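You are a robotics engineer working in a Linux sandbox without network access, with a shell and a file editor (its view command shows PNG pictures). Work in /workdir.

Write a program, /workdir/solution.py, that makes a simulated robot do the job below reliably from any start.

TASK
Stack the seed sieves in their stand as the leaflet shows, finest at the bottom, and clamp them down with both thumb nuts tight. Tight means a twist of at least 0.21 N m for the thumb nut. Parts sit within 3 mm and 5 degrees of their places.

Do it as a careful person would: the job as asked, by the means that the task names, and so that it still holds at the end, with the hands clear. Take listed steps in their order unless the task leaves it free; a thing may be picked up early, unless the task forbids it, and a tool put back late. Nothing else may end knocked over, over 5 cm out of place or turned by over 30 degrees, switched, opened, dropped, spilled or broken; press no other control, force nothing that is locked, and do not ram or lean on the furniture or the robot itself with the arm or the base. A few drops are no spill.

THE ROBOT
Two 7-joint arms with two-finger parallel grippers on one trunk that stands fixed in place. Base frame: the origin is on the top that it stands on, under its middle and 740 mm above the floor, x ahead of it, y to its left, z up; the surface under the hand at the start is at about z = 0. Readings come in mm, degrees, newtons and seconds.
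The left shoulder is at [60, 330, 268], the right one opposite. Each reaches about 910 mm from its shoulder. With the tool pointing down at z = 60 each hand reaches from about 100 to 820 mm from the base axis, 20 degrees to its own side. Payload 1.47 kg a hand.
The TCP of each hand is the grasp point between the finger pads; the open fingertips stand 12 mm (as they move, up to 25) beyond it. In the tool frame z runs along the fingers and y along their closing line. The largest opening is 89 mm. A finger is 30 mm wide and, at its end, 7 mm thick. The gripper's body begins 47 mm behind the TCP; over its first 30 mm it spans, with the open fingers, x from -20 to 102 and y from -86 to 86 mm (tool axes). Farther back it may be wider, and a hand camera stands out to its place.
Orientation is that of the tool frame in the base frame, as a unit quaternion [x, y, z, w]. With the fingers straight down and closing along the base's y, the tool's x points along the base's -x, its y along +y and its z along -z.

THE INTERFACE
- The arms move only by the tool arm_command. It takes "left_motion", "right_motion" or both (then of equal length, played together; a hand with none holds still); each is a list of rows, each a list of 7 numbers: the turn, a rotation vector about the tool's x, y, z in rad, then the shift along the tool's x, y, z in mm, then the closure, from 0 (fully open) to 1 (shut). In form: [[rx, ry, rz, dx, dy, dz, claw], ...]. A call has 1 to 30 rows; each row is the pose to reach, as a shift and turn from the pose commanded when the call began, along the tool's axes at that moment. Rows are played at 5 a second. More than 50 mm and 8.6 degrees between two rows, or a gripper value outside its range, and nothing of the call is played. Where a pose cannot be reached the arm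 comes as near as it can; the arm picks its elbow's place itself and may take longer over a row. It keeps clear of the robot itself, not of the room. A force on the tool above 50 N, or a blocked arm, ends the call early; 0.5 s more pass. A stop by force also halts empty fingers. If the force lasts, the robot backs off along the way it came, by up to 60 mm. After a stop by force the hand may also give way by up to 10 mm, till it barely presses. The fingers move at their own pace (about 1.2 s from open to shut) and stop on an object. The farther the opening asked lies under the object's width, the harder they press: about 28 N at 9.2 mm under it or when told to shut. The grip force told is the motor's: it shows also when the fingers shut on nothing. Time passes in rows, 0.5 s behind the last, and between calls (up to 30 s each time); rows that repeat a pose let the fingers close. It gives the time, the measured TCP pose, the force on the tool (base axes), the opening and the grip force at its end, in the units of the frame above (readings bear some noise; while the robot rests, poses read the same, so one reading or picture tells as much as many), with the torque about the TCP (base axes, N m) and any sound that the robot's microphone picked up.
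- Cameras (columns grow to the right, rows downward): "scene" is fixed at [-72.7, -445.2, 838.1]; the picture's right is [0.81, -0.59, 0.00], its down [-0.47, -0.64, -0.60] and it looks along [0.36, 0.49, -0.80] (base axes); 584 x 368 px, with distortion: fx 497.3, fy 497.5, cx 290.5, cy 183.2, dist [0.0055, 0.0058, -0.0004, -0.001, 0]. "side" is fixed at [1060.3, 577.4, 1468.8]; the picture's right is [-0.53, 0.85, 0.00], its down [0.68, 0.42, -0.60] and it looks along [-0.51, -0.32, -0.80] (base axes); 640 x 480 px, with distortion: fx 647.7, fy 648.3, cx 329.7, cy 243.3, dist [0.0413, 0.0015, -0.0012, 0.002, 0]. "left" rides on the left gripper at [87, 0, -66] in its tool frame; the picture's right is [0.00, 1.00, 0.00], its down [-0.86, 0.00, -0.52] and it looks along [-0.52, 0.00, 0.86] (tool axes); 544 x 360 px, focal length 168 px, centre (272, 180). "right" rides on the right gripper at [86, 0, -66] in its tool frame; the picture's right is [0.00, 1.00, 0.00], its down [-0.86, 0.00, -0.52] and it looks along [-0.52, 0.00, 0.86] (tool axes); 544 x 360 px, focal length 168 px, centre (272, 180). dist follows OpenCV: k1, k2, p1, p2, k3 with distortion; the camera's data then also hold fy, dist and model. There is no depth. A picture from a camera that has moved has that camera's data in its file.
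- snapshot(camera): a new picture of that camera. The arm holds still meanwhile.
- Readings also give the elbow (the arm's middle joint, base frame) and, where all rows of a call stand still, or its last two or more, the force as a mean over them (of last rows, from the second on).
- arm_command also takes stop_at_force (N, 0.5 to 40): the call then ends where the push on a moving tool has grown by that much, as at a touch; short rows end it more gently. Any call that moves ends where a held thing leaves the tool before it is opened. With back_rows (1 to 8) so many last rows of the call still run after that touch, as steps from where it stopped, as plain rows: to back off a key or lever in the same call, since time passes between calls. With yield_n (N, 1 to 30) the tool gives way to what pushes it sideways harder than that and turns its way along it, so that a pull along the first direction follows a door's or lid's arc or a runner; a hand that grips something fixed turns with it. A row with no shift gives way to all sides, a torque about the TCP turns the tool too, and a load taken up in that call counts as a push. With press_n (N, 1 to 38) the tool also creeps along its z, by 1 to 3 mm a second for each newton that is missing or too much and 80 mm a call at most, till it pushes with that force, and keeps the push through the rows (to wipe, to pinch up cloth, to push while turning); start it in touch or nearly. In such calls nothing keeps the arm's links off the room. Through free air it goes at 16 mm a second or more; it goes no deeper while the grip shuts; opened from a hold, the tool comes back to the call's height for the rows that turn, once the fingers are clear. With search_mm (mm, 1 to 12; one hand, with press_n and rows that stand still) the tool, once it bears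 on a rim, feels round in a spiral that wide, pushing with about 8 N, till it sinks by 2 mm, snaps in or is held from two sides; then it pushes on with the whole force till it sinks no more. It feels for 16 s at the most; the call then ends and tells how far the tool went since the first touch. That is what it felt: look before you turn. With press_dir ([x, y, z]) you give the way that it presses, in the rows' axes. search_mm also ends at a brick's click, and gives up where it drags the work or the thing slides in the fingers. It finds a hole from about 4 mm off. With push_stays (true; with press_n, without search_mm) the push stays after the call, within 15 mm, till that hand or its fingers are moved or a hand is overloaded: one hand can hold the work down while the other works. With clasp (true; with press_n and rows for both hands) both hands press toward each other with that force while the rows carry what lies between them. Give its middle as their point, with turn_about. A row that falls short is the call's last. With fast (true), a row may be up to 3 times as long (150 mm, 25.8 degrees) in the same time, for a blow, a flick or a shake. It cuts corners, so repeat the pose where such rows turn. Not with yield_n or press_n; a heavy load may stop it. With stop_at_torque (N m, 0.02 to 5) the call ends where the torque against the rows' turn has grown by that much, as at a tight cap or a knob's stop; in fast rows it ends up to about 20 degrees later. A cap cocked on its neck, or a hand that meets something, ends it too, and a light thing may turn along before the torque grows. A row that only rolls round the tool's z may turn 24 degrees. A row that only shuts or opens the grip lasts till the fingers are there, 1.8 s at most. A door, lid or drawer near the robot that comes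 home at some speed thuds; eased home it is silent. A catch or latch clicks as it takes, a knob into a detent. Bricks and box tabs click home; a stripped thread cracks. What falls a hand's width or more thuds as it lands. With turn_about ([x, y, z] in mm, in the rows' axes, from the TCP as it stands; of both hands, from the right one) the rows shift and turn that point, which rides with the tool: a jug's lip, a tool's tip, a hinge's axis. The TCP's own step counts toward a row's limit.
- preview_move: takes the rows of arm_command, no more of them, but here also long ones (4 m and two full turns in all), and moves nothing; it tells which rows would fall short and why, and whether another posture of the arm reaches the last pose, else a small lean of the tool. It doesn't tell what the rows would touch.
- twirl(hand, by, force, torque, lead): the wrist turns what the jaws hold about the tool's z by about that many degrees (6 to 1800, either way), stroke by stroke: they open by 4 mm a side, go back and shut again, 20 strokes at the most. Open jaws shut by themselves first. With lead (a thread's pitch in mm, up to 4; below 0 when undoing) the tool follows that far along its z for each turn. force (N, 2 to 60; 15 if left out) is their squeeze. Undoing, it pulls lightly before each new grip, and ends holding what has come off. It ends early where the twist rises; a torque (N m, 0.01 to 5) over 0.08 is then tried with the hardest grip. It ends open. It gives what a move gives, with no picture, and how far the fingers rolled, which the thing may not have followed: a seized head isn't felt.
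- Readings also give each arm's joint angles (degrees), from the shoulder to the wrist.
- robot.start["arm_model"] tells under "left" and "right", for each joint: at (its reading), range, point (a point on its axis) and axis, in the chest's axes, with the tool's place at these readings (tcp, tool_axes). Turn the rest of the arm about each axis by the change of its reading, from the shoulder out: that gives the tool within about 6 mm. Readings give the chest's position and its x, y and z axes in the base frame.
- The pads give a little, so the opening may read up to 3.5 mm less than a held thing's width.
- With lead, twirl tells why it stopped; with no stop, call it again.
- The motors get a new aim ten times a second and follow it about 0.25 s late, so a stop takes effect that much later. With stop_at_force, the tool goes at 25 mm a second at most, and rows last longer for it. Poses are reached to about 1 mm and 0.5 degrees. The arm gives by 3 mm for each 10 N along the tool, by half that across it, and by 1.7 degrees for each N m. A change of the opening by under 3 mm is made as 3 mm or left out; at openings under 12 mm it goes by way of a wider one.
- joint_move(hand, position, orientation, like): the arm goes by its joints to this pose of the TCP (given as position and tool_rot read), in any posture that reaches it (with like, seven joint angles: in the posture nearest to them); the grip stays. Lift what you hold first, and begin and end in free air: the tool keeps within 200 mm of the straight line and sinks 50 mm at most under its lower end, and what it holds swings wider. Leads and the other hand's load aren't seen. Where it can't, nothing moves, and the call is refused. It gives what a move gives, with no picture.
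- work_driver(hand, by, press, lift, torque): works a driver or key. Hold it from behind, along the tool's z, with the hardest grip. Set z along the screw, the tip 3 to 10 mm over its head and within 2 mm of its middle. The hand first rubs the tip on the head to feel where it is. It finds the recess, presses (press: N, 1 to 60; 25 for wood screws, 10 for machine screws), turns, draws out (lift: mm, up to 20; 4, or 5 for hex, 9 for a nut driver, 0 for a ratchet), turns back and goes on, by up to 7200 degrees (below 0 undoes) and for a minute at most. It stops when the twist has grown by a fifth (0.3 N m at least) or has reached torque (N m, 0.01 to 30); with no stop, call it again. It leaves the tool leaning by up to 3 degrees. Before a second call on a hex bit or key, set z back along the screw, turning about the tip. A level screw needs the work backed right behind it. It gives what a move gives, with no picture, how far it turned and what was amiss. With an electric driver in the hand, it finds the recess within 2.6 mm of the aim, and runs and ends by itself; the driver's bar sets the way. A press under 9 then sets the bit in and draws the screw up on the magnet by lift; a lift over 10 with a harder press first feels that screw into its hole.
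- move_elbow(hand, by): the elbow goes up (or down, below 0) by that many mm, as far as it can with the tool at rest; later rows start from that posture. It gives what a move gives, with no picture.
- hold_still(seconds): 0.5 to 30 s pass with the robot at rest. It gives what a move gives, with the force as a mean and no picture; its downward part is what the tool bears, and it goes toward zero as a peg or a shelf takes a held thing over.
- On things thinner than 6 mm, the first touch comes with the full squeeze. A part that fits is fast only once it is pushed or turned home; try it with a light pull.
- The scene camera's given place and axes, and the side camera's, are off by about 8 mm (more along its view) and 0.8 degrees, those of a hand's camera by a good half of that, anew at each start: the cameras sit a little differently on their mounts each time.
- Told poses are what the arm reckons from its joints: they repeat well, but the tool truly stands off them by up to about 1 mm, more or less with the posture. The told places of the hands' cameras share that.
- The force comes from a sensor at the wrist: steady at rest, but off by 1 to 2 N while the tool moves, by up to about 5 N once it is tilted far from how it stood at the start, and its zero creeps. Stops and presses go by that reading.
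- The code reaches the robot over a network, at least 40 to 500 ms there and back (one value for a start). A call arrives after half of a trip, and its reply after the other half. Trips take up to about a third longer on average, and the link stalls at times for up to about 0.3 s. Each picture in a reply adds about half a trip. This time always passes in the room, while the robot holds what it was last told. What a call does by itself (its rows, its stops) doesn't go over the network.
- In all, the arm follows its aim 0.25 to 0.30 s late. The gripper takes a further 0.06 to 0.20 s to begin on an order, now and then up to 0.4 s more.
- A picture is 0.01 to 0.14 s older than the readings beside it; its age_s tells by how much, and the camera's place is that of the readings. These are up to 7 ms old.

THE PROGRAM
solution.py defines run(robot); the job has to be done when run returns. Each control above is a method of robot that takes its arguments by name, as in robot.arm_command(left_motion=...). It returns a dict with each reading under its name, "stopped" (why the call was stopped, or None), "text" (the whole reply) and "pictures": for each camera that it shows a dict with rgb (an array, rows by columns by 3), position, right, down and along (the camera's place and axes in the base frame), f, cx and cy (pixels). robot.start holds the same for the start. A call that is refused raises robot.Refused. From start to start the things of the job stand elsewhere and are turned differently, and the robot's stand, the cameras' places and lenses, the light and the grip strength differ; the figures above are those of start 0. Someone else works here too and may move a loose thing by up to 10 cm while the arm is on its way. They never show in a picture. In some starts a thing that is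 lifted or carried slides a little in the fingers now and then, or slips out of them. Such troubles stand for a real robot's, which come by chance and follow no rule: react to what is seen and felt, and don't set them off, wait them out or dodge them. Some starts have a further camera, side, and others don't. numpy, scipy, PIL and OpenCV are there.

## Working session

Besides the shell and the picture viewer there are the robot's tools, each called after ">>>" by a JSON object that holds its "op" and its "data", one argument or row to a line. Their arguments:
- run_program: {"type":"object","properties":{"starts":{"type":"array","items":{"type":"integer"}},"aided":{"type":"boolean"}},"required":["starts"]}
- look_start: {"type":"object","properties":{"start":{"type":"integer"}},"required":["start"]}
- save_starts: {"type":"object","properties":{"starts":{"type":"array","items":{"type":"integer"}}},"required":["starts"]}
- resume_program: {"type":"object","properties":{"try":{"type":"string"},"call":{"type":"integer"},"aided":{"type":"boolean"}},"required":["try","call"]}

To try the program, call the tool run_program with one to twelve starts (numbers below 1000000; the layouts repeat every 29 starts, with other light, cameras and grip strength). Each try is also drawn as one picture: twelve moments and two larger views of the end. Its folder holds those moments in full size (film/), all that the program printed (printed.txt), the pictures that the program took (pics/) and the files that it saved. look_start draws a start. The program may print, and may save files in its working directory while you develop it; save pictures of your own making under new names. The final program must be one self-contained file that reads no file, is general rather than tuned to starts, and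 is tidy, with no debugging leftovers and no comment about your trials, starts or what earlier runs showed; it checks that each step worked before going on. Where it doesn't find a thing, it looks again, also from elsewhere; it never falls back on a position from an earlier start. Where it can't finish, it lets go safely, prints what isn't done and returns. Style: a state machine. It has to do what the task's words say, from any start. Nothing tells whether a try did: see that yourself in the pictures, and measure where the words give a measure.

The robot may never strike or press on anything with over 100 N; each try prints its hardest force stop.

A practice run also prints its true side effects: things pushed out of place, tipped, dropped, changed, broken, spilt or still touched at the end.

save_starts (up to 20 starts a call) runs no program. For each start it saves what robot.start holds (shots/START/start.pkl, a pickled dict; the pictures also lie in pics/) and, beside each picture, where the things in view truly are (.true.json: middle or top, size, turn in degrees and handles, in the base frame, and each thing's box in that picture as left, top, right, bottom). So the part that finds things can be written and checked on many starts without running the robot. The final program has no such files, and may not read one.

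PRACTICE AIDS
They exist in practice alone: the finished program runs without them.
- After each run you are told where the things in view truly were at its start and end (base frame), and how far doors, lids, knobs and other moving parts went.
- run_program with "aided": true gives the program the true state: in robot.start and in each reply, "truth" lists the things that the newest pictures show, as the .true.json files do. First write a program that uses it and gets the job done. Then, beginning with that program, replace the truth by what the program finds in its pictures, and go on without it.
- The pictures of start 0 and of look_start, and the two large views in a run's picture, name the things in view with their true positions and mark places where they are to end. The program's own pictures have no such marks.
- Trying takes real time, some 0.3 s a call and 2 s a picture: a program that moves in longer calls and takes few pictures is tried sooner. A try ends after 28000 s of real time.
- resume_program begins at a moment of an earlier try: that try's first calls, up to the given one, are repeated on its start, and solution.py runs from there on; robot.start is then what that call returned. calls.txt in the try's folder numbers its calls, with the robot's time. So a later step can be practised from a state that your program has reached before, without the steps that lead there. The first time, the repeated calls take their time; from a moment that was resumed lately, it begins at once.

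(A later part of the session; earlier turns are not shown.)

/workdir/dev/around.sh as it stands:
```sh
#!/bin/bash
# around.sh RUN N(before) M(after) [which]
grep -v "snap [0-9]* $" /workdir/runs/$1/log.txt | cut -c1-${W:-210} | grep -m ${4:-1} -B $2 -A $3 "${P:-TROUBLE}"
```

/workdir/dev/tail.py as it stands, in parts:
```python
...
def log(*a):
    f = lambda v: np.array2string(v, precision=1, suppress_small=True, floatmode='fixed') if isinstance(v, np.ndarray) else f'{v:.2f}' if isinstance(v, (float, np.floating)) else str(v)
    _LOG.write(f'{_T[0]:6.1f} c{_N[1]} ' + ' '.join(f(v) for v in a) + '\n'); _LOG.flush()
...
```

```bash
cd /workdir; cat > dev/brief.py <<'P'
import sys,re
last=''
for l in open(f'/workdir/runs/{sys.argv[1]}/log.txt'):
    l=l.rstrip(); m=re.match(r'\s*([\d.]+) c(\d+)\s+(.*)',l)
    if not m: print(l); continue
    t,c,s=m.groups(); s=re.sub(r'\s+',' ',s).replace('[ ','[')
    if s.startswith('snap'):
        if 'truth' in s: last=s[s.index('truth'):].replace('.0','')
        continue
    if s.startswith('lying'): print(t,c,s,'<=',last)
    elif s.startswith(('MISHAP','set down','TROUBLE','MOVED','!')) and s!='! arm_command heard: thud' and 'twirl' not in s: print(t,c,s[:170])
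    elif s.startswith('grasp') and (len(sys.argv)>2 or abs(float(s.split()[-2]))>1): print(t,c,s)
P
python3 dev/brief.py 027_start23; echo; python3 dev/brief.py 027_start24 | grep -v "set down"
```

```text
97.2 51 MISHAP pan flip
99.2 53 set down 0.24 -30 4 375 45 78.00
116.3 59 set down 60.00 -30 4 375 45 78.00
133.7 65 set down 59.85 None 4 375 45 76.80
211.9 100 lying [431.5 -358.0 36.2] [-0.2 -0.5 -100.0] 0.94 [55.0 90.6] <= truth [431, -358, 18] y-22 t180
234.5 114 set down 0.54 -30 4 375 45 77.30
252.8 121 set down 60.00 -30 4 375 45 76.80
270.2 127 set down 59.97 None 4 375 45 76.80
347.1 162 lying [437.1 -354.0 0.7] [1.6 1.6 100.0] 0.80 [55.0 41.4] <= truth [437, -354, 18] y-94 t0
402.9 201 MISHAP blue near
478.4 238 lying [368.6 121.1 5.4] [2.1 12.9 99.1] 0.85 [55.0 21.2] <= truth [369, 123, 23] y-132 t8
503.4 252 set down -6.80 None 20 250 90 77.50
575.5 286 lying [294.8 415.6 0.4] [0.0 -0.5 100.0] 0.99 [55.0 22.9] <= truth [295, 416, 18] y-76 t0
630.9 325 MISHAP green side
633.0 327 set down 0.39 60 -12 425 45 78.00
649.8 333 set down -30.00 None -12 425 45 78.00
787.0 396 lying [454.6 -266.6 38.9] [55.0 83.5 -1.5] 0.75 [0.0 62.0] <= truth [465, -252, 39] y147 t90
809.0 410 set down 1.28 -30 -12 425 45 77.30
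824.7 416 set down 60.00 None -12 425 45 77.50
902.8 452 lying [477.1 -239.2 0.2] [0.5 -0.1 100.0] 0.99 [55.0 3.4] <= truth [477, -239, 18] y161 t0
957.6 491 MISHAP yellow flip
960.6 493 set down 0.05 -30 12 450 45 77.50
977.6 499 set down 59.99 -30 12 450 45 77.50
995.2 505 set down 59.72 None 12 450 45 77.50
1072.9 540 lying [502.9 421.5 37.2] [-4.9 1.2 -99.9] 0.80 [55.0 68.5] <= truth [502, 422, 18] y-115 t180
1094.8 554 set down 2.57 -30 12 450 45 77.30
1113.0 561 set down 59.66 -30 12 450 45 77.30
1130.5 567 set down 59.52 None 12 450 45 77.50
1207.1 602 lying [504.4 421.5 -0.7] [-2.9 1.4 99.9] 0.86 [55.0 25.5] <= truth [504, 422, 18] y-118 t0
1263.8 642 MISHAP red top
1400.8 707 lying [140.3 -36.2 48.2] [76.0 -50.1 41.4] 0.14 [55.0 0.0] <= truth [369, -1, 156] y-97 t12
1435.3 726 lying [364.9 -1.6 138.3] [20.6 1.1 97.8] 0.88 [55.0 12.2] <= truth [369, -1, 156] y-97 t12
1458.6 740 set down 10.36 None -20 325 0 77.50
1533.9 775 lying [366.8 -218.4 -0.3] [-0.6 0.3 100.0] 0.98 [55.0 16.1] <= truth [367, -218, 18] y-112 t0
1587.7 814 MISHAP lid flip
1730.2 883 lying [244.6 114.6 30.5] [-42.9 -39.0 -81.5] 0.67 [55.0 58.2] <= truth [238, 108, 18] y59 t142
1754.6 898 set down 2.71 -30 -28 250 90 77.30
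1771.7 904 set down 60.00 None -28 250 90 77.30
1846.4 939 lying [281.6 214.9 -0.8] [-0.0 -0.0 100.0] 1.00 [55.0 35.9] <= truth [282, 215, 18] y-128 t0
1900.6 978 MISHAP bar near
1976.1 1015 lying [251.4 4.8 -0.3] [-0.0 -0.0 100.0] 1.00 [55.0 35.9] <= truth [252, 5, 7] y-118 t0
2034.7 1053 grasp nut right [7.9 144.0 33.0 31.9 -15.0 -0.0]
2054.2 1067 set down -14.74 None -4 250 0 31.90
2088.7 1088 MISHAP nut side
2090.8 1090 set down -0.07 -30 -4 350 45 31.90
2107.7 1096 set down 59.85 None -4 350 45 31.90
2185.0 1132 lying [430.0 278.9 15.7] [-67.9 73.4 -0.4] 0.95 [100.0 45.8] <= truth [422, 288, 16] y41 t90
2208.2 1147 set down -0.14 60 -4 350 45 31.70
2224.9 1153 set down -29.95 None -4 350 45 31.90
2299.9 1187 lying [401.7 314.0 0.2] [1.0 -0.6 100.0] 0.99 [55.0 0.0] <= truth [402, 314, 12] y67 t0
2357.0 1218 lying [401.3 313.9 0.2] [3.1 -0.5 100.0] 0.99 [55.0 0.0] <= truth [402, 314, 12] y67 t0
2552.1 1264 MISHAP nut flip
2555.8 1268 set down 0.04 -30 -4 250 90 31.90
2572.8 1274 set down 60.00 -30 -4 250 90 31.90
2592.4 1281 set down 60.00 None -4 250 90 31.70
2668.9 1317 lying [308.5 -296.4 24.7] [0.1 0.5 -100.0] 0.96 [55.0 100.0] <= truth [308, -296, 12] y164 t180
2693.1 1334 set down -0.26 -30 -4 250 90 31.70
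2710.1 1340 set down 60.00 -30 -4 250 90 31.70
2729.3 1347 set down 60.00 None -4 250 90 31.20
2805.3 1383 lying [308.8 -295.8 -0.3] [0.8 -0.2 100.0] 1.00 [55.0 0.0] <= truth [309, -296, 12] y139 t0

97.8 51 MISHAP pan flip
211.8 100 lying [412.4 -302.9 36.4] [-0.6 0.3 -100.0] 0.99 [55.0 91.4] <= truth [412, -303, 18] y164 t180
346.3 162 lying [411.5 -302.8 1.1] [1.5 0.1 100.0] 0.88 [55.0 47.4] <= truth [411, -303, 18] y95 t0
401.3 201 MISHAP blue flip
517.3 251 lying [479.1 411.8 36.9] [-0.5 0.1 -100.0] 0.99 [55.0 90.1] <= truth [246, 436, 251] y-44 t0
651.0 313 lying [478.9 417.1 0.6] [0.5 0.4 100.0] 0.99 [55.0 30.5] <= truth [480, 417, 18] y-66 t0
737.6 366 lying [440.4 -42.6 0.4] [0.5 0.4 100.0] 0.96 [55.0 5.8] <= truth [440, -43, 18] y99 t0
760.5 380 MISHAP green side
857.6 422 lying [443.8 410.8 39.0] [97.8 21.1 0.3] 0.80 [55.0 0.0] <= truth [462, 414, 39] y102 t90
972.6 477 lying [479.9 419.9 0.2] [0.2 -0.4 100.0] 0.98 [55.0 10.2] <= truth [481, 419, 18] y166 t0
1031.6 518 MISHAP yellow side
1187.3 588 lying [503.3 397.2 38.3] [-83.8 54.6 -0.2] 0.78 [5.3 53.3] <= truth [489, 407, 39] y-123 t90
1300.3 643 lying [474.6 419.2 -1.2] [-3.3 3.8 99.9] 0.84 [55.0 29.3] <= truth [475, 419, 18] y-39 t0
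1355.6 682 MISHAP red near
1432.3 719 lying [225.6 -3.9 5.3] [-16.4 -2.6 98.6] 0.82 [55.0 17.3] <= truth [223, -5, 23] y-121 t8
1536.3 778 lying [475.3 416.8 -0.1] [0.2 -0.3 100.0] 0.98 [55.0 27.6] <= truth [476, 416, 18] y-46 t0
1593.7 818 MISHAP lid off
1738.1 886 lying [114.9 158.6 29.9] [55.5 33.2 76.2] 0.27 [55.0 8.6] <= truth [316, 50, 186] y-27 t11
1767.6 901 lying [312.4 50.8 168.0] [17.8 -3.0 98.4] 1.00 [55.0 37.1] <= truth [316, 50, 186] y-27 t11
1867.2 950 lying [477.5 420.0 -0.7] [-0.2 0.4 100.0] 1.00 [55.0 36.2] <= truth [478, 420, 18] y42 t0
1906.8 989 grasp bar left [-71.9 137.7 30.1 -27.3 -15.0 -0.0]
1965.6 1022 MISHAP bar side
2044.0 1060 lying [468.3 447.9 -0.3] [0.1 0.0 100.0] 1.00 [55.0 36.2] <= truth [469, 448, 7] y10 t0
2102.5 1096 grasp nut right [-13.4 171.2 33.0 28.6 -15.0 -0.0]
2152.8 1128 MISHAP nut flip
2269.3 1179 lying [369.2 296.7 25.2] [1.0 -0.1 -100.0] 0.93 [55.0 100.0] <= truth [370, 296, 12] y-6 t180
2412.5 1247 lying [370.4 296.3 0.1] [-0.4 -0.1 100.0] 0.96 [55.0 0.0] <= truth [371, 296, 12] y111 t0
2615.6 1298 MISHAP nut side
2710.6 1343 lying [310.9 -271.9 15.7] [-38.1 92.5 1.1] 1.00 [50.0 0.0] <= truth [306, -261, 16] y-160 t90
2825.9 1399 lying [290.0 -228.8 0.1] [2.3 0.1 100.0] 1.00 [55.0 0.0] <= truth [290, -229, 12] y-139 t0
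```

```bash
cd /workdir; P="== look_again" W=200 dev/around.sh 027_start23 9 2 1; echo;  P="== look_again" W=200 dev/around.sh 027_start24 7 2 1; grep -c "== look_again" runs/027*/log.txt; grep -h " seat \| pull " runs/027*/log.txt | cut -c1-110 | grep "nut\|pull\|bar"
```

```text
2299.9 c1187 == choose nut
2305.4 c1190   grasp nut left [ -2.7 342.1  30.0  27.3   0.0  -0.0]
2305.4 c1190 == approach nut
2308.5 c1192    snap 296 truth [402.0, 314.0, 12.0] y67.0 t0 
2308.5 c1192   seen [402.0 314.0   0.0] 0.00 1.00
2310.9 c1194    snap 297 truth [402.0, 314.0, 12.0] y67.0 t0 
2310.9 c1194   seen [401.7 314.3   0.0] 0.00 0.88
2316.8 c1198    snap 298 truth [402.0, 314.0, 12.0] y67.0 t0 
2316.8 c1198   seen [401.8 313.9   0.0] 0.00 0.35
2316.8 c1198 == look_again nut
2319.4 c1200    snap 299 truth [402.0, 314.0, 12.0] y67.0 t0 
2319.4 c1200   found nut [401.4 313.8   0.0] 0.00 1.00 1.00

 685.5 c337 == choose green
 691.7 c341   grasp green right [-28.0 425.0  28.0  14.0   0.0  -0.0]
 691.7 c341 == approach green
 695.4 c343    snap 77 truth [434.0, -130.0, 18.0] y99.0 t0 
 695.4 c343   seen [ 432.8 -131.0    0.0] 0.00 0.90
 697.8 c345    snap 78 truth [440.0, -43.0, 18.0] y99.0 t0 
 697.8 c345   seen [ 432.8 -131.0    0.0] 0.00 0.00
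 697.8 c345 == look_again green
 700.2 c347    snap 79 truth [440.0, -43.0, 18.0] y99.0 t0 
 700.2 c347   found green [441.1 -42.2   0.0] 0.00 0.71 0.90
runs/027_start23/log.txt:1
runs/027_start24/log.txt:1
2013.7 c1035 == seat bar
2026.1 c1042   seat bar True [ -0.6   0.3 175.3] [0.1, -0.5, -0.6]
2390.2 c1238 == seat nut
2395.7 c1242   seat nut True [  0.0   0.3 197.3] [0.5, 0.3, 0.4]
2400.2 c1244   pull True [0.0 0.0 0.0]
2841.2 c1405 == seat nut
2846.5 c1409   seat nut True [ -0.1  -0.1 199.1] [0.1, -1.7, -0.3]
2857.3 c1416   seat nut True [ -0.0  -0.5 197.2] [-1.5, 0.1, 0.4]
2861.8 c1418   pull True [0.0 0.0 0.0]
2084.3 c1080 == seat bar
2093.3 c1085   seat bar True [  0.3   0.2 175.6] [-0.1, -0.2, 1.9]
2447.1 c1268 == seat nut
2456.2 c1274   seat nut True [ -0.0   0.1 197.3] [0.1, -0.1, 1.9]
2461.1 c1276   pull True [0.0 0.0 0.0]
2859.5 c1419 == seat nut
2865.1 c1423   seat nut True [  0.2   0.4 197.3] [1.7, 0.4, -0.9]
2869.5 c1425   pull True [-0.1  0.1  0.0]
```

```bash
cd /workdir/dev; ls; wc -l vis.py fall.py arm.py job.py tail.py; cat build.sh; cat job.py
```

```text
__pycache__
arm.py
around.sh
brief.py
build.sh
ed.py
exp1.py
exp_drop.py
exp_fall.py
exp_mis.py
exp_tail.py
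fall.py
fd.py
job.py
job_v1.py
layouts.json
old
ortho.py
t1.py
t2.py
t3.py
t4.py
t5.py
t_cal.py
t_cal2.py
t_cal3.py
t_close.py
t_dbg.py
t_dbg2.py
t_find.py
t_label.py
t_leaf.py
t_nut.py
t_rod.py
t_shape.py
tail.py
tv.py
view.py
vis.py
xlib.py
xlib2.py
  308 vis.py
   73 fall.py
  217 arm.py
  696 job.py
   87 tail.py
 1381 total
#!/bin/bash
# build.sh [RUN CALL [EXPFILE]]
cd /workdir/dev && cat vis.py fall.py arm.py job.py tail.py > ../solution.py
if [ -n "$1" ]; then python3 - "$1" "$2" >> ../solution.py <<'P'
import sys,pickle,base64
s=pickle.load(open(f'../runs/{sys.argv[1]}/states.pkl','rb')); c=int(sys.argv[2])
print('_RESUME =',repr(base64.b64encode(pickle.dumps((c,s[c])))))
P
fi
if [ -n "$3" ]; then cat $3 >> ../solution.py; fi
python3 -m py_compile ../solution.py


# ---------------------------------------------------------------- the job

ORDER = ("pan", "blue", "green", "yellow", "red", "lid", "bar", "nut", "nut")
# Height of each part's foot in the finished stack, and of the nut's once it has slipped over the rod's end.
SEAT = dict(pan=16, blue=46, green=76, yellow=106, red=136, lid=166, bar=176, nut=190)
NUT_ENTRY = 197.2
PITCH = 1.25
HOVER = 232.0
TIGHT, LEAST_TWIST = 0.33, 0.27
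# Width between the pads, opening on the way there, TCP over the part's foot, pads' middle over it.
GRIPS = {kind: (78, 89, 28, 24) for kind in SIEVES + ("pan",)}
GRIPS.update(lid=(18, 44, 37, 24), bar=(32, 54, 27, 9), nut=(31, 54, 30, 14))
LID_BY_RIM = (78, 89, 12, 8)
# How far the hand can lean just over the bench, with its camera low and with its camera high.
LEANS = (-30, 60)
LEAST_SCORE = dict(pan=0.8, lid=0.72, bar=0.8, nut=0.82, stand=0.7, leaflet=0.75)
STATIONS = [[(0, 340, 350, 140), (-40, 220, 350, 130)],
            [(-45, 400, 350, 60), (-15, 480, 380, 0), (35, 400, 350, 0)],
            [(70, 260, 330, 130), (-80, 260, 350, -130), (-50, 560, 380, 0)]]
ALL_ROUND = (130, 45, -40, -125)
MOST_STEPS, MOST_SEARCHES = 300, 3


def apart(a, b):
    return float(np.linalg.norm(a.p[:2] - b.p[:2]))


def on_bench(kind):
    """The slack of a thing that stands on the bench."""
    return [20, 20, 0, 0, 0, 10 if kind in ("bar", "stand", "leaflet") else 0]


def levelled(pose):
    return Pose([*pose.p[:2], 0], spin(pose.yaw))


def alike(a, b):
    return apart(a, b) < 8 and a.R[:, 2] @ b.R[:, 2] > 0.99 and abs(wrap(a.yaw - b.yaw)) < 40


class Part:
    """A loose part. It is sure if it is known which way up it lies."""

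    def __init__(self, kind, pose, sure=False):
        self.kind, self.sure = kind, sure
        self.standing = pose.R[2, 2] > 0.995 and abs(pose.p[2]) < 5
        self.pose = levelled(pose) if self.standing else pose
        by_rim = kind == "lid" and pose.R[2, 2] < 0.7
        self.width, self.opening, self.height, self.middle = LID_BY_RIM if by_rim else GRIPS[kind]

    @property
    def axis(self):
        return self.pose.R[:, 0 if self.kind == "bar" else 2]

    def yaws(self):
        """The yaws of the hand at which the fingers close nearly square to the part's axis."""
        return [yaw for yaw in range(0, 360, 6)
                if abs(spin(yaw)[:, 1] @ self.axis) < max(0.055, 0.4 * abs(self.axis[2]))]

    def grasp(self, yaw, lean, along=0):
        """The tool pose near yaw and lean that closes square to the axis, with the fingertips off the ground."""
        tool, axis = pointing_down(self.pose([along, 0, self.middle]), yaw, lean), self.axis
        normal = np.cross(axis, tool.R[:, 1])
        squared = turn(normal / np.linalg.norm(normal) * np.arcsin(tool.R[:, 1] @ axis))
        pose = backed(Pose(tool.p, squared @ tool.R), self.height - self.middle)
        tip = fingertip(self.width)
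        if self.pose.R[2, 2] > 0.7:
            ground, least = self.pose, min(self.height - tip, 12)
        else:
            sunk = self.width / 2 * np.hypot(*axis[:2]) + 10 * abs(axis[2])
            ground, least = Pose([0, 0, max(0, tool.p[2] - sunk)]), 2
        lowest = ground.inverse()(pose([[-15, 0, tip], [15, 0, tip]]))[:, 2].min()
        return shifted(pose, ground.R[:, 2] * max(0, least - lowest))


class Job:
    """The state machine: each state is a method that gives the next state."""

    def __init__(self, robot):
        self.robot = robot
        self.arms = [Arm(robot, "left"), Arm(robot, "right")]
        self.stand = self.leaflet = None
        self.loose, self.tried, self.spots = [], [], []
        self.done = self.searches = 0
        self.rods = [1, -1]
        self.part = self.grasp = self.grip = None
        self.tight = False

    def run(self, state=None):
        state = state or self.start
        for _ in range(MOST_STEPS):
            mark(self, state)  # DEBUG
            try:
                state = state()
            except (Trouble, self.robot.Refused) as trouble:
                print(f"{state.__name__} ({self.kind}): {trouble}")
                log("  TROUBLE", trouble)  # DEBUG
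                state = self.recover
            if not state:
                return
        self.give_up()

    # ------------------------------------------------------------ what is known of the bench

    @property
    def kind(self):
        return ORDER[min(self.done, len(ORDER) - 1)]

    def place(self, height):
        """Where the part that is next belongs, with its foot at the height."""
        return self.stand @ Pose([self.rods[0] * ROD_SPAN if self.kind == "nut" else 0, 0, height])

    def in_place(self, pose):
        off = self.place(SEAT[self.kind]).inverse() @ pose
        square = self.kind != "bar" or abs(wrap(off.yaw, 180)) < 3
        return np.hypot(*off.p[:2]) < 2.2 and off.p[2] < 3 and off.R[2, 2] > 0 and off.tilt < 3.5 and square

    def next_part(self):
        self.done += 1
        self.spots, self.searches = [], 0

    def stack_top(self):
        return min(SEAT[self.kind] + 6, SEAT["bar"]) if self.done else SEAT["pan"]

    def obstacles(self, but=None):
        things = [(part.pose, BODIES[part.kind]) for part in self.loose if part is not but]
        things += [(self.stand @ Pose([side * ROD_SPAN, 0, 0]), (0, 0, 5, ROD_TOP)) for side in (1, -1)]
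        things += [(self.stand, (85, 60, 0, 16)), (self.stand, (0, 0, 40, self.stack_top()))]
        if self.kind == "nut":
            things += [(self.stand, (72, 16, 0, SEAT["nut"])), (self.stand, (0, 0, 14, SEAT["lid"] + 36))]
        if self.done > ORDER.index("nut"):
            things.append((self.stand @ Pose([self.rods[1] * ROD_SPAN, 0, 0]), (0, 0, 19, SEAT["nut"] + 26)))
        if self.leaflet:
            for k in range(10):
                depth = (193 - 16.5 * k) / 2
                things.append((self.leaflet @ Pose([193 - depth, 0, 0]), (depth, 210, 0, 26.5 * (k + 1))))
        return things

    def find(self, views, kind, avoid=()):
        """The best place in the views that shows such a thing, away from the poses to avoid."""
        for score, pose in candidates(views, kind):
            if score < LEAST_SCORE.get(kind, 0.58):
                break
            if all(apart(pose, other) > 30 for other in avoid):
                nearest = sorted(views, key=lambda view: apart(view.camera(), pose) / view.camera().p[2])
                nearest = [view for view in nearest if view.sees(pose.p)][:4]
                pose, agreed = fit(nearest, kind, pose, on_bench(kind), (8, 5, 3, 2)) if nearest else (pose, 0)
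                log("  found", kind, pose.p, pose.yaw, score, agreed)  # DEBUG
                if agreed > 0.35:
                    return pose
        return None

    def find_missing(self, views):
        """Adds to the loose parts those that the views show, and tells whether all are known now."""
        wanted = ORDER[self.done:]
        for view in views:
            self.hide_stack(view)
        for kind in sorted(wanted, key=lambda name: name == "pan"):
            if sum(part.kind == kind for part in self.loose) < wanted.count(kind):
                pose = self.find(views, kind, [part.pose for part in self.loose] + [self.stand])
                if pose:
                    self.loose.append(Part(kind, pose))
        return len(self.loose) == len(wanted)

    def likely_spots(self, views):
        """Where the next part may lie if it has fallen: on top of the stack, or at what looks most like it."""
        obstacles = self.obstacles()
        spots = [pose for _, pose in candidates(views, "fallen " + self.kind, 12)
                 if gaps(pose([[0, 0, 25]]), obstacles)[0] > 0 and apart(pose, self.nearest_arm(pose).foot) < 720]
        log("  spots", *[spot.p[:2] for spot in spots[:3]])  # DEBUG
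        return spots[:1] + [self.stand @ Pose([0, 0, SEAT[self.kind]])] + spots[1:3]

    def watch_neighbours(self, view):
        """Follows the things near the hand that have been moved, and tells whether there were any."""
        moved = False
        self.hide_stack(view)
        for part in self.loose:
            if part is not self.part and apart(part.pose, view.tool) < 260 and view.sees(part.pose.p):
                pose, agreed = fit([view], part.kind, part.pose, on_bench(part.kind))
                if agreed < 0.4:
                    pose = self.find([view], part.kind, [other.pose for other in self.loose if other is not part])
                if pose and 10 < apart(pose, part.pose) < 130:
                    log("  MOVED", part.kind, part.pose.p, pose.p)  # DEBUG
                    part.pose, moved = pose, True
        return moved

    def hide_stack(self, view):
        view.hide(self.stand(stacked(circle(41, 16), circle(41, self.stack_top() + 4))))
        if self.kind == "nut":
            view.hide(self.stand(stacked(rectangle(73, 17, SEAT["bar"]), rectangle(73, 17, ROD_TOP + 15))))

    def see_stand(self, views):
        """Measures the stand anew, past the stack and the held part."""
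        for view in views:
            self.hide_stack(view)
            view.hide((view.tool @ self.grip)(stacked(OUTLINES[self.kind][0][0], circle(BODIES[self.kind][2], 0))))
        pose, agreed = fit(views, "stand", self.stand, [5, 5, 0, 0, 0, 2], (6, 3, 2))
        if self.kind != "nut":
            pose = fit(views, "stand with rods", pose, [5, 5, 0, 0, 0, 2], (3, 2, 2))[0]
        log("  stand", pose.p, pose.yaw, agreed)  # DEBUG
        if agreed < 0.7:
            raise Trouble("the stand is not where it was")
        self.stand = pose

    def nearest_arm(self, pose):
        return min(self.arms, key=lambda arm: apart(pose, arm.foot))

    def use(self, arm):
        for other in self.arms:
            if other is not arm:
                other.park()
        self.arm = arm

    def askew(self, point, twist=30):
        """A tool pose at the point, near the twist, so turned that the hand passes between the rods."""
        poses = [pointing_down(point, self.stand.yaw + off) for off in (32, -32, 148, -148)]
        return min(poses, key=lambda pose: abs(self.arm.polar(pose)[3] - twist))

    def look_from(self, stations):
        views = []
        for arm in sorted(self.arms, key=lambda arm: arm is not self.arm):
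            self.use(arm)
            for station in stations:
                arm.travel(arm.at(*station))
                views.append(arm.look())
        return views

    def look_round(self, spot):
        """Views of a spot from four sides, each from as low as the hand keeps clear."""
        self.use(self.nearest_arm(spot))
        arm, views = self.arm, []
        hand, obstacles = hand_points(89), self.obstacles()
        bearing, radius = arm.polar(spot)[:2]
        top = max(TRAVEL, spot.p[2] + 100)
        for twist in ALL_ROUND:
            station = arm.at(bearing, np.clip(radius, 230, 600), top, twist).moved([25, 0, 0, 0, 0, 0])
            arm.travel(station)
            while station.p[2] > spot.p[2] + 125 and clearance(backed(station, -15)(hand), obstacles) > 20:
                station = backed(station, -15)
            arm.go(station)
            views.append(arm.look())
            arm.rise(top)
        return views

    # ------------------------------------------------------------ states: looking

    def start(self):
        for arm in self.arms:
            arm.rise(350)
        for arm in self.arms:
            arm.park()
        return self.survey

    def survey(self):
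        """Finds the stand, the leaflet and all parts that are still loose, from more places if need be."""
        views, untouched = [], self.part is None
        known = [part for part in self.loose if part.sure and part.standing]
        for stations in STATIONS:
            views += self.look_from(stations)
            stand = self.find(views, "stand")
            if stand:
                half_turns = round(((self.stand or stand).yaw - stand.yaw) / 180)
                self.stand, self.loose = stand.moved([0, 0, 0, 0, 0, 180 * half_turns]), []
                for arm in sorted(self.arms, key=lambda arm: arm is not self.arm):
                    if not arm.calibrated:
                        views += self.calibrate(arm)
                self.leaflet = self.find(views, "leaflet") or self.leaflet
                if self.find_missing(views):
                    break
        if not stand:
            print("The stand is not to be seen.")
            return self.give_up
        for part in self.loose:
            part.sure = untouched or any(old.kind == part.kind and apart(old.pose, part.pose) < 5 for old in known)
        self.spots = self.likely_spots(views)
        return self.choose

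    def calibrate(self, arm):
        """Finds how a camera truly sits on its hand, from views of the stand all round."""
        self.use(arm)
        views = []
        bearing, radius = arm.polar(self.stand)[:2]
        for twist in ALL_ROUND:
            arm.travel(arm.at(bearing, radius, 280, twist))
            views.append(arm.look())
        slack = [5, 5, 5, 0.5, 0.5, 0.5]
        stand = fit(views, "stand", self.stand, on_bench("stand"), (10, 6, 3, 2), slack + [0, 0])[0]
        stand, agreed = fit(views, "stand with rods", stand, on_bench("stand"), (7, 4, 3, 2, 2), slack + [0.2, 0.2])
        log("  mount", arm.mount, stand.p, stand.yaw, agreed)  # DEBUG
        if agreed < 0.75:
            arm.mount[:] = 0
            raise Trouble("the views of the stand disagree")
        self.stand, arm.calibrated = stand, True
        return views

    def inspect(self):
        """Looks closely at the next place where the part may lie, and finds out how it lies there."""
        kind = self.kind
        doubtful = [part for part in self.loose if part.kind == kind and not part.sure]
        if doubtful:
            self.loose.remove(doubtful[0])
            self.spots.insert(0, doubtful[0].pose)
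        if not self.spots:
            self.searches += 1
            return self.survey if self.searches <= MOST_SEARCHES else self.give_up
< truncated lines 368-433 >
...len(views) > 1 else 10):
            return False
        pose = fit(views, part.kind, pose, on_bench(part.kind), (2, 2))[0]
        self.grasp, part.pose = pose @ part.pose.inverse() @ self.grasp, pose
        return True

    def approach(self):
        arm, views = self.arm, []
        arm.claw = 1 - self.part.opening / 89
        arm.travel(above(self.grasp, max(TRAVEL, self.grasp.p[2] + 60)))
        if not self.follow_part(views):
            return self.look_again
        if self.watch_neighbours(views[0]):
            return self.choose
        arm.go(backed(self.grasp, 60))
        if not self.follow_part(views):
            return self.look_again
        arm.settle(backed(self.grasp, 45), 0.6 if self.kind == "nut" else 1.0)
        if arm.feel(self.grasp, 6, 5) or not self.follow_part(views):
            return self.look_again
        return self.take

    def look_again(self):
        """The part is not where it was: looks for it from above."""
        self.arm.rise()
        self.loose.remove(self.part)
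        if not self.part.standing:
            return self.survey
        view = self.arm.look()
        self.watch_neighbours(view)
        self.find_missing([view])
        return self.choose

    def close_on_part(self):
        arm, part = self.arm, self.part
        arm.jaws(0)
        if arm.opening < 8 or part.standing and abs(arm.opening - part.width) > 4:
            raise Trouble(f"the fingers shut to {arm.opening:.0f} mm")
        self.grip = arm.pose.inverse() @ part.pose

    def take(self):
        arm, part = self.arm, self.part
        self.close_on_part()
        self.loose.remove(part)
        self.tried = []
        if not part.standing:
            return self.move_aside
        tool = arm.look().tool
        yaw = tool.yaw + 180 * round((part.pose.yaw - tool.yaw) / 180) if part.kind == "bar" else tool.yaw
        self.grip = tool.inverse() @ Pose(part.pose.p, spin(yaw))
        self.grip.p[1] = 0
        log("  grip", self.grip.p, arm.opening)  # DEBUG
        arm.rise()
        self.see_held(arm.look())
        return self.move_aside if self.grasp.tilt > 1 else self.carry

    def see_held(self, view):
        """Measures how the part sits in the fingers, and tells whether that will do for setting it in place."""
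        kind, held = self.kind, view.tool @ self.grip
        slack = dict(bar=[8, 1, 8, 0, 4, 1], nut=[0.5, 0.5, 8, 0, 0, 0]).get(kind, [8, 1, 8, 0, 4, 0])
        pose, agreed = fit([view], kind, held, slack, (5, 3, 2))
        if agreed < 0.8:
            fits = [fit([view], kind, shifted(held, [0, 0, -drop]), slack, (6, 4, 3, 2)) for drop in range(0, 21, 4)]
            pose, agreed = max(fits, key=lambda result: result[1])
        seen = view.tool.inverse() @ pose
        log("  held", seen.p - self.grip.p, seen.tilt, agreed, self.arm.opening)  # DEBUG
        if agreed < 0.5 or abs(self.arm.opening - self.part.width) > 4:
            return False
        if kind == "bar" or np.linalg.norm(seen.p - self.grip.p) > (1.2 if kind == "nut" else 2.2):
            self.grip = seen
        return seen.tilt < 4 and seen.p[2] < self.part.height + 14

    def let_go(self):
        self.arm.jaws(self.part.opening)
        self.grip = None
        self.arm.go(backed(self.arm.pose, 45))

    # ------------------------------------------------------------ states: setting a part aside, the right way up

    def resting_lean(self):
        """The lean at which to set the held part down, and the lean at which to take it anew if it is not yet upright.

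        A part rests on either end or on its side. The lid rests aslant on its knob, and rights itself from far over.
        """
        step, leeway = (142, 58) if self.kind == "lid" else (90, 25)
        x, _, z = self.grip.R[:, 2]
        upright = wrap(np.degrees(np.arctan2(x, -z)) - np.mean(LEANS)) + np.mean(LEANS)
        beyond = upright - np.clip(upright, *LEANS)
        if abs(beyond) < leeway:
            return upright - beyond, None
        steps = np.sign(beyond) * np.ceil((abs(beyond) - 8) / step)
        return np.clip(upright - steps * step, *LEANS), LEANS[int(beyond < 0)]

    def clear_spot(self, leans):
        """A free place on the bench where the hand can take those leans, as (bearing, radius, twist)."""
        arm, hand, obstacles = self.arm, hand_points(89), self.obstacles()
        now = arm.polar(arm.pose)

        def room(place):
            spot = arm.at(*place, 0, 0)
            inside = abs(spot.p[1]) < 440 and spot.p[0] > 180
            return inside * (min(gaps(spot.p[None], obstacles)[0], 130) - 0.05 * apart(spot, arm.pose))

        places = sorted(product(range(-60, 21, 8), range(250, 551, 25)), key=room, reverse=True)
        for bearing, radius in places[:40]:
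            for twist in sorted((-130, -90, -45, 0, 45, 90, 130), key=lambda twist: abs(twist - now[3])):
                low = [arm.at(bearing, radius, 24, twist, lean) for lean in leans]
                if all(gaps(pose(hand), obstacles).min() > 25 for pose in low):
                    way = arm.sweep(arm.at(bearing, radius, TRAVEL, twist, now[4]), 6)
                    if arm.reaches(way + [shifted(low[0], [0, 0, 60])] + low):
                        return bearing, radius, twist
        raise Trouble("there is no clear spot for the part")

    def move_aside(self):
        """Stands the held part upright on a clear spot. Where one turn of the hand won't do, it changes grip there."""
        arm, part = self.arm, self.part
        if self.kind == "nut" and apart(arm.pose, self.place(0)) < 8 and self.holds_fast():
            return self.run_down
        arm.rise()
        lean, anew = self.resting_lean()
        bearing, radius, twist = self.clear_spot([lean] if anew is None else [lean, LEANS[0], 15, LEANS[1], 15])
        arm.travel(arm.at(bearing, radius, TRAVEL, twist, arm.polar(arm.pose)[4]))
        while True:
            log("  set down", lean, anew, bearing, radius, twist, arm.opening)  # DEBUG
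            arm.travel(arm.at(bearing, radius, 85, twist, lean))
            arm.feel(arm.at(bearing, radius, 12, twist, lean), 5, 2.5)
            part.pose = arm.pose @ self.grip
            if anew is None:
                break
            arm.jaws(part.opening)
            self.grip = None
            arm.follow([part.grasp(arm.pose.yaw, between) for between in np.linspace(lean, anew, 14)])
            self.close_on_part()
            arm.go(shifted(arm.pose, [0, 0, 85 - arm.pose.p[2]]))
            lean, anew = self.resting_lean()
        if self.kind == "bar" and arm.opening < 22:
            arm.jaws(part.opening)
            arm.go(shifted(arm.pose, [0, 0, 46 - arm.pose.p[2]]))
            arm.go(arm.pose.moved([0, 38, 0, 0, 0, 0]))
        self.let_go()
        arm.straighten()
        unharmed = part.sure and part.standing
        self.loose.append(Part(part.kind, levelled(part.pose), unharmed))
        return self.choose if unharmed else self.survey

    # ------------------------------------------------------------ states: stacking

    def holding(self, height):
        """The tool pose that holds the part over its place, with its foot at the height."""
        place = self.place(height)
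        if self.kind == "bar":
            poses = [place @ Pose([0, 0, 0], spin(off)) @ self.grip.inverse() for off in (0, 180)]
            return min(poses, key=lambda pose: abs(self.arm.polar(pose)[3] - 30))
        tool = self.askew(place.p, -90 * self.arm.side if self.kind == "nut" else 30)
        return shifted(tool, -tool.R @ self.grip.p)

    def carry(self):
        """Brings the part over the stand. For the rods, the stand is measured from two opposite sides."""
        arm, views = self.arm, []
        if self.done == ORDER.index("nut"):
            self.rods.sort(key=lambda side: apart(self.stand @ Pose([side * ROD_SPAN, 0, 0]), arm.foot))
        stations = [self.holding(HOVER)]
        if self.kind in ("bar", "nut"):
            last = self.askew(self.stand([0, 0, TRAVEL + 10]), -90 * arm.side)
            stations = [last.moved([0, 0, 0, 0, 0, 180]), last]
        for station in stations:
            arm.travel(station)
            views.append(arm.look())
            if not self.see_held(views[-1]):
                raise Trouble("the part has shifted in the fingers")
        self.see_stand(views)
        arm.travel(self.holding(HOVER))
        return self.seat

    def seat(self):
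        """Lowers the part by feel. Where it lands on an edge, tries again a little way off, all round."""
        arm, kind = self.arm, self.kind
        narrow = kind in ("bar", "nut")
        edge = ROD_TOP + 1 if narrow else SEAT[kind] + 6
        home, leeway = (NUT_ENTRY, 1.5) if kind == "nut" else (SEAT[kind], 3.2)
        arm.go(self.holding(edge + 22))
        for offset in stacked(np.zeros((2, 3)), circle(1.3, 0, n=6), circle(2.6, 0, n=9)):
            if not self.see_held(arm.look()):
                raise Trouble("the part has shifted in the fingers")
            arm.settle(shifted(self.holding(edge + 4), offset), 0.45 if narrow else 0.7)
            touched = arm.feel(shifted(self.holding(home - 4), offset), 3, 1 if kind == "nut" else 2)
            foot = (arm.pose @ self.grip).p
            log("  seat", kind, touched, self.place(0).inverse()(foot), arm.reading[arm.name + "_ft_force"])  # DEBUG
            if not touched:
                break
            if foot[2] < home + leeway and (kind != "nut" or self.thread_takes()):
                return self.run_down if kind == "nut" else self.check
            arm.go(backed(arm.pose, edge + 8 - foot[2]))
        raise Trouble("the part does not go into its place")

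    def holds_fast(self):
        """Tries the held nut with a light pull."""
        arm, home = self.arm, self.arm.pose
        fast = arm.feel(backed(home, 4), 4, 1)
        log("  pull", fast, arm.pose.p - home.p)  # DEBUG
        if fast:
            arm.go(home)
        return fast

    def thread_takes(self):
        """Gives the held nut half a turn, and tells whether it is on the thread then."""
        arm, start = self.arm, self.arm.pose
        turns = [start.moved([0, 0, PITCH * angle / 360, 0, 0, angle]) for angle in range(0, 181, 15)]
        arm.play(turns[1:], stop_at_torque=0.15)
        if self.holds_fast():
            return True
        arm.go(backed(arm.pose, 4))
        arm.travel(self.holding(ROD_TOP + 6))
        return False

    def check(self):
        """Lets go and looks whether the part sits in its place."""
        kind = self.kind
        self.let_go()
        place = self.place(SEAT[kind])
        pose, agreed = fit([self.arm.look()], kind, place, [4, 4, 3, 2, 2, 2 * (kind == "bar")], (6, 3, 2, 2))
        log("  check", (place.inverse() @ pose).p, pose.tilt, agreed)  # DEBUG
        if agreed > 0.5 and self.in_place(pose):
            self.next_part()
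        else:
            self.loose.append(Part(kind, place))
        return self.choose

    # ------------------------------------------------------------ states: clamping

    def twirl(self, by, **options):
        """Turns the nut between the fingers. Gives how far they rolled, and whether it came up tight."""
        rolled = 0.0
        while by - rolled >= 10:
            stopped = self.arm.call("twirl", hand=self.arm.name, by=round(min(by - rolled, 900)), lead=PITCH, **options)
            rolled += max(1.0, self.arm.reading["fingers rolled"])
            if stopped:
                slipped_at = re.search(r"at about ([\d.]+) N m", stopped)
                if not slipped_at and "twist" not in stopped:
                    raise Trouble(stopped)
                return rolled, float(slipped_at[1]) >= LEAST_TWIST if slipped_at else "asked" in stopped
        return rolled, False

    def see_nut(self, slack=(0.5, 0.5, 5)):
        """Where the nut is on its rod."""
        pose, agreed = fit([self.arm.look()], "nut", self.place(SEAT["nut"]), [*slack, 0, 0, 0], (8, 5, 3, 2))
        log("  nut", self.place(0).inverse()(pose.p), agreed)  # DEBUG
        if agreed < 0.4:
            raise Trouble("the nut is not seen on its rod")
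        return pose.p

    def reach_nut(self, slack):
        """Brings the open fingers of the nearer hand round the nut on the rod, and gives the nut's height."""
        self.use(self.nearest_arm(self.place(0)))
        arm = self.arm
        arm.park()
        arm.claw = 1 - GRIPS["nut"][1] / 89
        arm.travel(self.askew(self.place(TRAVEL + 10).p, -90 * arm.side))
        foot = self.see_nut(slack)
        grasp = self.askew(foot + [0, 0, GRIPS["nut"][2]], -90 * arm.side)
        arm.settle(backed(grasp, 25), 0.7)
        if arm.feel(grasp, 6, 4):
            raise Trouble("the fingers met something over the nut")
        return foot[2]

    def run_down(self):
        """Screws the nut down till just short of the bar, which would tip under one nut alone."""
        height = NUT_ENTRY - PITCH / 2
        if not (self.part.sure and self.part.standing) or self.grip.p[2] > self.part.height + 4:
            self.let_go()
            height = self.reach_nut((1, 1, 6))
        self.grip = None
        self.twirl((height - SEAT["nut"] - 0.3) / PITCH * 360)
        self.let_go()
        if self.see_nut()[2] > SEAT["nut"] + 3.5:
            raise Trouble("the nut has not come down")
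        self.next_part()
        self.rods.reverse()
        return self.choose

    def tighten(self):
        """Tightens the nuts alternately, till one is tight and the other then gives no more."""
        self.reach_nut((2, 2, 2))
        other_tight, self.tight = self.tight, False
        rolled, self.tight = self.twirl(300, torque=TIGHT)
        self.let_go()
        self.see_nut()
        self.rods.reverse()
        return self.finish if other_tight and self.tight and rolled < 25 else self.choose

    def finish(self):
        self.arm.park()
        print("The sieves are stacked and both nuts are tight.")

    # ------------------------------------------------------------ states: when a step fails

    def recover(self):
        """Sets aside what the hand still holds, and takes stock anew."""
        arm = self.arm
        arm.play([arm.pose] * 5)
        if self.grip and arm.opening > 8:
            self.part.sure = False
            return self.move_aside
        self.grip = None
        if self.part and arm.pose.p[2] < TRAVEL - 3:
            arm.jaws(max(arm.opening, self.part.opening))
        arm.park()
        return self.survey

    def give_up(self):
        print(f"Not done: {', '.join(ORDER[self.done:] + ('tightening the nuts',))}.")
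        try:
            if self.grip:
                self.arm.feel(shifted(self.arm.pose, [0, 0, 12 - self.arm.pose.p[2]]), 5, 5)
                self.let_go()
            for arm in self.arms:
                arm.park()
        except (Trouble, self.robot.Refused) as trouble:
            print(f"The hands could not be drawn back: {trouble}")


def run(robot):
    Job(robot).run()
```

```bash
cd /workdir/dev; sed -n 300,372p job.py; cat fall.py
```

```text
        """Looks closely at the next place where the part may lie, and finds out how it lies there."""
        kind = self.kind
        doubtful = [part for part in self.loose if part.kind == kind and not part.sure]
        if doubtful:
            self.loose.remove(doubtful[0])
            self.spots.insert(0, doubtful[0].pose)
        if not self.spots:
            self.searches += 1
            return self.survey if self.searches <= MOST_SEARCHES else self.give_up
        spot = self.spots.pop(0)
        views, obstacles = self.look_round(spot), self.obstacles()
        on_top = spot.p[2] > 10
        if not on_top:
            for view in views:
                self.hide_stack(view)
        spread = (70 if kind == "nut" else 30) if on_top else 20
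        across = np.arange(-spread, spread + 1, 4 if kind == "nut" else 5)
        points = spot.p + list(product(across, across, MIDDLE[kind] + np.arange(-15, 36, 5)))
        points = points[(points[:, 2] > 3) & (gaps(points, obstacles) > (4 if kind == "nut" else -2))]
        pose, agreed = fit_lying(views, kind, points) if len(points) else (spot, 0)
        log("  lying", pose.p, pose.R[:, 2] * 100, agreed, getattr(right_way_round, "s", ""))  # DEBUG
        if agreed > 0.5 and gaps(pose([[0, 0, MIDDLE[kind]]]), obstacles)[0] > -3:
            if kind != "nut" and self.in_place(pose):
                self.next_part()
            else:
                self.loose.insert(0, Part(kind, pose, sure=True))
        return self.choose

    # ------------------------------------------------------------ states: fetching a part

    def grasps(self, part):
        """The grasps that keep the hand clear, best first, as (arm, tool pose)."""
        hand, obstacles = hand_points(part.opening), self.obstacles(but=part)
        alongs = (0, -20, 20, -40, 40) if part.kind == "bar" else (0,)
        for leans, reach in (([0], 580), ([-15, 15], 580), ([-22, 22], 580), ([-30, 30], 580), ([0, 15, 30], 760)):
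            options = []
            for yaw, lean, along in product(part.yaws(), leans, alongs):
                pose = part.grasp(yaw, lean, along)
                way = (0, 40, 80, 130, 190) if pose.tilt > 1 else (0,)
                gap = clearance(stacked(*[backed(pose, distance)(hand) for distance in way]), obstacles)
                for arm in self.arms:
                    _, radius, _, twist, _, roll = arm.polar(pose)
                    if gap > 3 and abs(twist) < 140 and (90 if lean else 195) < radius < reach:
                        cost = 4 * max(0, 20 - gap) + 0.1 * abs(twist - 30) + 0.15 * radius + 2 * abs(along) + abs(roll)
                        options.append((cost, arm, pose))
            for _, arm, pose in sorted(options, key=lambda option: option[0])[:24]:
                yield arm, pose

    def choose(self):
        for arm in self.arms:
            arm.park()
        if self.done == len(ORDER):
            return self.tighten
        parts = [part for part in self.loose if part.kind == self.kind and part.sure]
        if len(parts) < ORDER[self.done:].count(self.kind):
            return self.inspect
        for self.part in parts:
            for arm, pose in self.grasps(self.part):
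                if not any(alike(pose, tried) for tried in self.tried) and arm.can_fetch(pose):
                    self.tried.append(pose)
                    self.arm, self.grasp = arm, pose
                    log("  grasp", self.kind, arm.name, arm.polar(pose))  # DEBUG
                    return self.approach
        self.tried = []
        raise Trouble("there is no room to grasp the part")

    def follow_part(self, views):
        """Adds a view, corrects a standing part's place and the grasp by it, and tells whether the part has stayed."""
        part = self.part
        views.append(self.arm.look())
        if not part.standing:
            return True
        pose, agreed = fit(views[-1:], part.kind, part.pose, on_bench(part.kind))


# ---------------------------------------------------------------- parts that have fallen

# Height of the middle of each part's body over its foot.
MIDDLE = {kind: 21 for kind in SIEVES + ("pan",)}
MIDDLE.update(lid=8, bar=7, nut=15)
# The outlines that a fallen part may show, each with the rolls (degrees) to try.
LYING = {kind: {kind: (0, 20, 45, 70, 90)} for kind in SIEVES}
LYING.update(pan={"pan": (0, 20, 40), "pan on its side": (70, 90)}, lid={"lid": (0, 20, 40, 55)},
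             bar={"bar": (0, 35), "bar on its side": (90,)}, nut={"nut": (0, 90, 180), "fallen nut": (0, 90, 180)})
OUTLINES.update({kind + " foot": [(circle(31.3, 2.5), kind, -1)] for kind in SIEVES})
OUTLINES.update({
    "pan foot": [(circle(34.5, 0), "bright", 1)],
    "lid foot": [(circle(34.5, 0), "bright", 1)],
    "nut foot": [(circle(3.7, 0, n=24), "bright", -1)],
    "pan on its side": [(stacked(circle(39, 36), circle(39, 6)), "grey", 1)],
    "bar on its side": [(np.array([[x, 16, z] for x in (-72, 72) for z in (0, 14)], float), "grey", 1)],
    "fallen nut": [(OUTLINES["nut"][0][0], "dark", 1)],
})
PATTERNS.update({"fallen " + kind: (30, [(band(0, 26), "thing", 0.5), (band(20, 38), kind, 1.0),
                                         (band(50, 60), "ground", 0.5)]) for kind in SIEVES})
PATTERNS.update({
    "fallen pan": (36, [(band(0, 30), "grey", 1.0), (band(48, 60), "ground", 1.0)]),
    "fallen lid": (22, [(band(0, 30), "grey", 1.0), (band(48, 60), "ground", 1.0)]),
    "fallen bar": (22, [(frame(62, 7, -7, 0), "grey", 1.0), (frame(72, 16, 10, 20), "ground", 1.0)]),
    "fallen nut": (24, [(band(0, 11), "dark", 1.0), (band(26, 34), "ground", 1.0)]),
})


def about_middle(kind, point, R):
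    return Pose(point, R) @ Pose([0, 0, -MIDDLE[kind]])


def fit_lying(views, kind, points):
    """Tries all ways in which a part may lie with its middle at one of the points, and fits the best."""
    centre = points.mean(axis=0)
    pitches, yaws = ((0, -12, 12), range(0, 360, 8)) if kind == "bar" else ((0,), range(0, 360, 30))
    slack = [8, 8, 8] + dict(bar=[8, 8, 8], nut=[2, 4, 0]).get(kind, [8, 8, 0])
    fits = []
    for name, rolls in LYING[kind].items():
        cloud, contrast, _ = OUTLINES[name][0]
        tries = []
        for roll, pitch, yaw in product(rolls, pitches, yaws):
            if roll % 180 == 0 and yaw > (179 if kind == "bar" else 0):
                continue
            R = Rotation.from_euler("xyz", [roll, pitch, yaw], degrees=True).as_matrix()
            pose, score = about_middle(kind, centre, R), np.zeros(len(points))
            for view in views:
                rim, normals = (array[::3] for array in view.outline(cloud, pose))
                pixels, image = view.project(pose(rim) + (points - centre)[:, None]), view.contrast(contrast, 1.5)
                step = view.sample(image, pixels - 2 * normals) - view.sample(image, pixels + 2 * normals)
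                score += (np.tanh(step / 0.1) * view.sample(view.open, pixels)).mean(axis=1)
            tries.append((score.max(), about_middle(kind, points[score.argmax()], R)))
        tries.sort(key=lambda attempt: -attempt[0])
        fits += [fit(views, name, pose, slack, (6, 4, 3, 2, 2)) for _, pose in tries[:8]]
    pose, agreed = max(fits, key=lambda result: result[1])
    return right_way_round(views, kind, pose), agreed


def right_way_round(views, kind, pose):
    """The pose or its reverse, whichever has the foot where the views show it. The bar has no wrong way up."""
    def foot_shows(pose):
        facing = [view for view in views
                  if pose.inverse()(view.camera().p)[2] < -0.25 * np.linalg.norm(view.camera().p - pose.p)]
        return fit(facing, kind + " foot", pose, [1, 1, 1, 0, 0, 0], (2, 2))[1] if facing else 0.55

    middle = pose([0, 0, MIDDLE[kind]])
    if kind == "bar":
        return about_middle(kind, middle, spin(pose.yaw) @ turn([0, -np.arcsin(pose.R[2, 0]), 0]))
    reverse = about_middle(kind, middle, pose.R @ turn([np.pi, 0, 0]))
    right_way_round.s = np.array([foot_shows(pose), foot_shows(reverse)]) * 100  # DEBUG
    return max(pose, reverse, key=foot_shows)
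```

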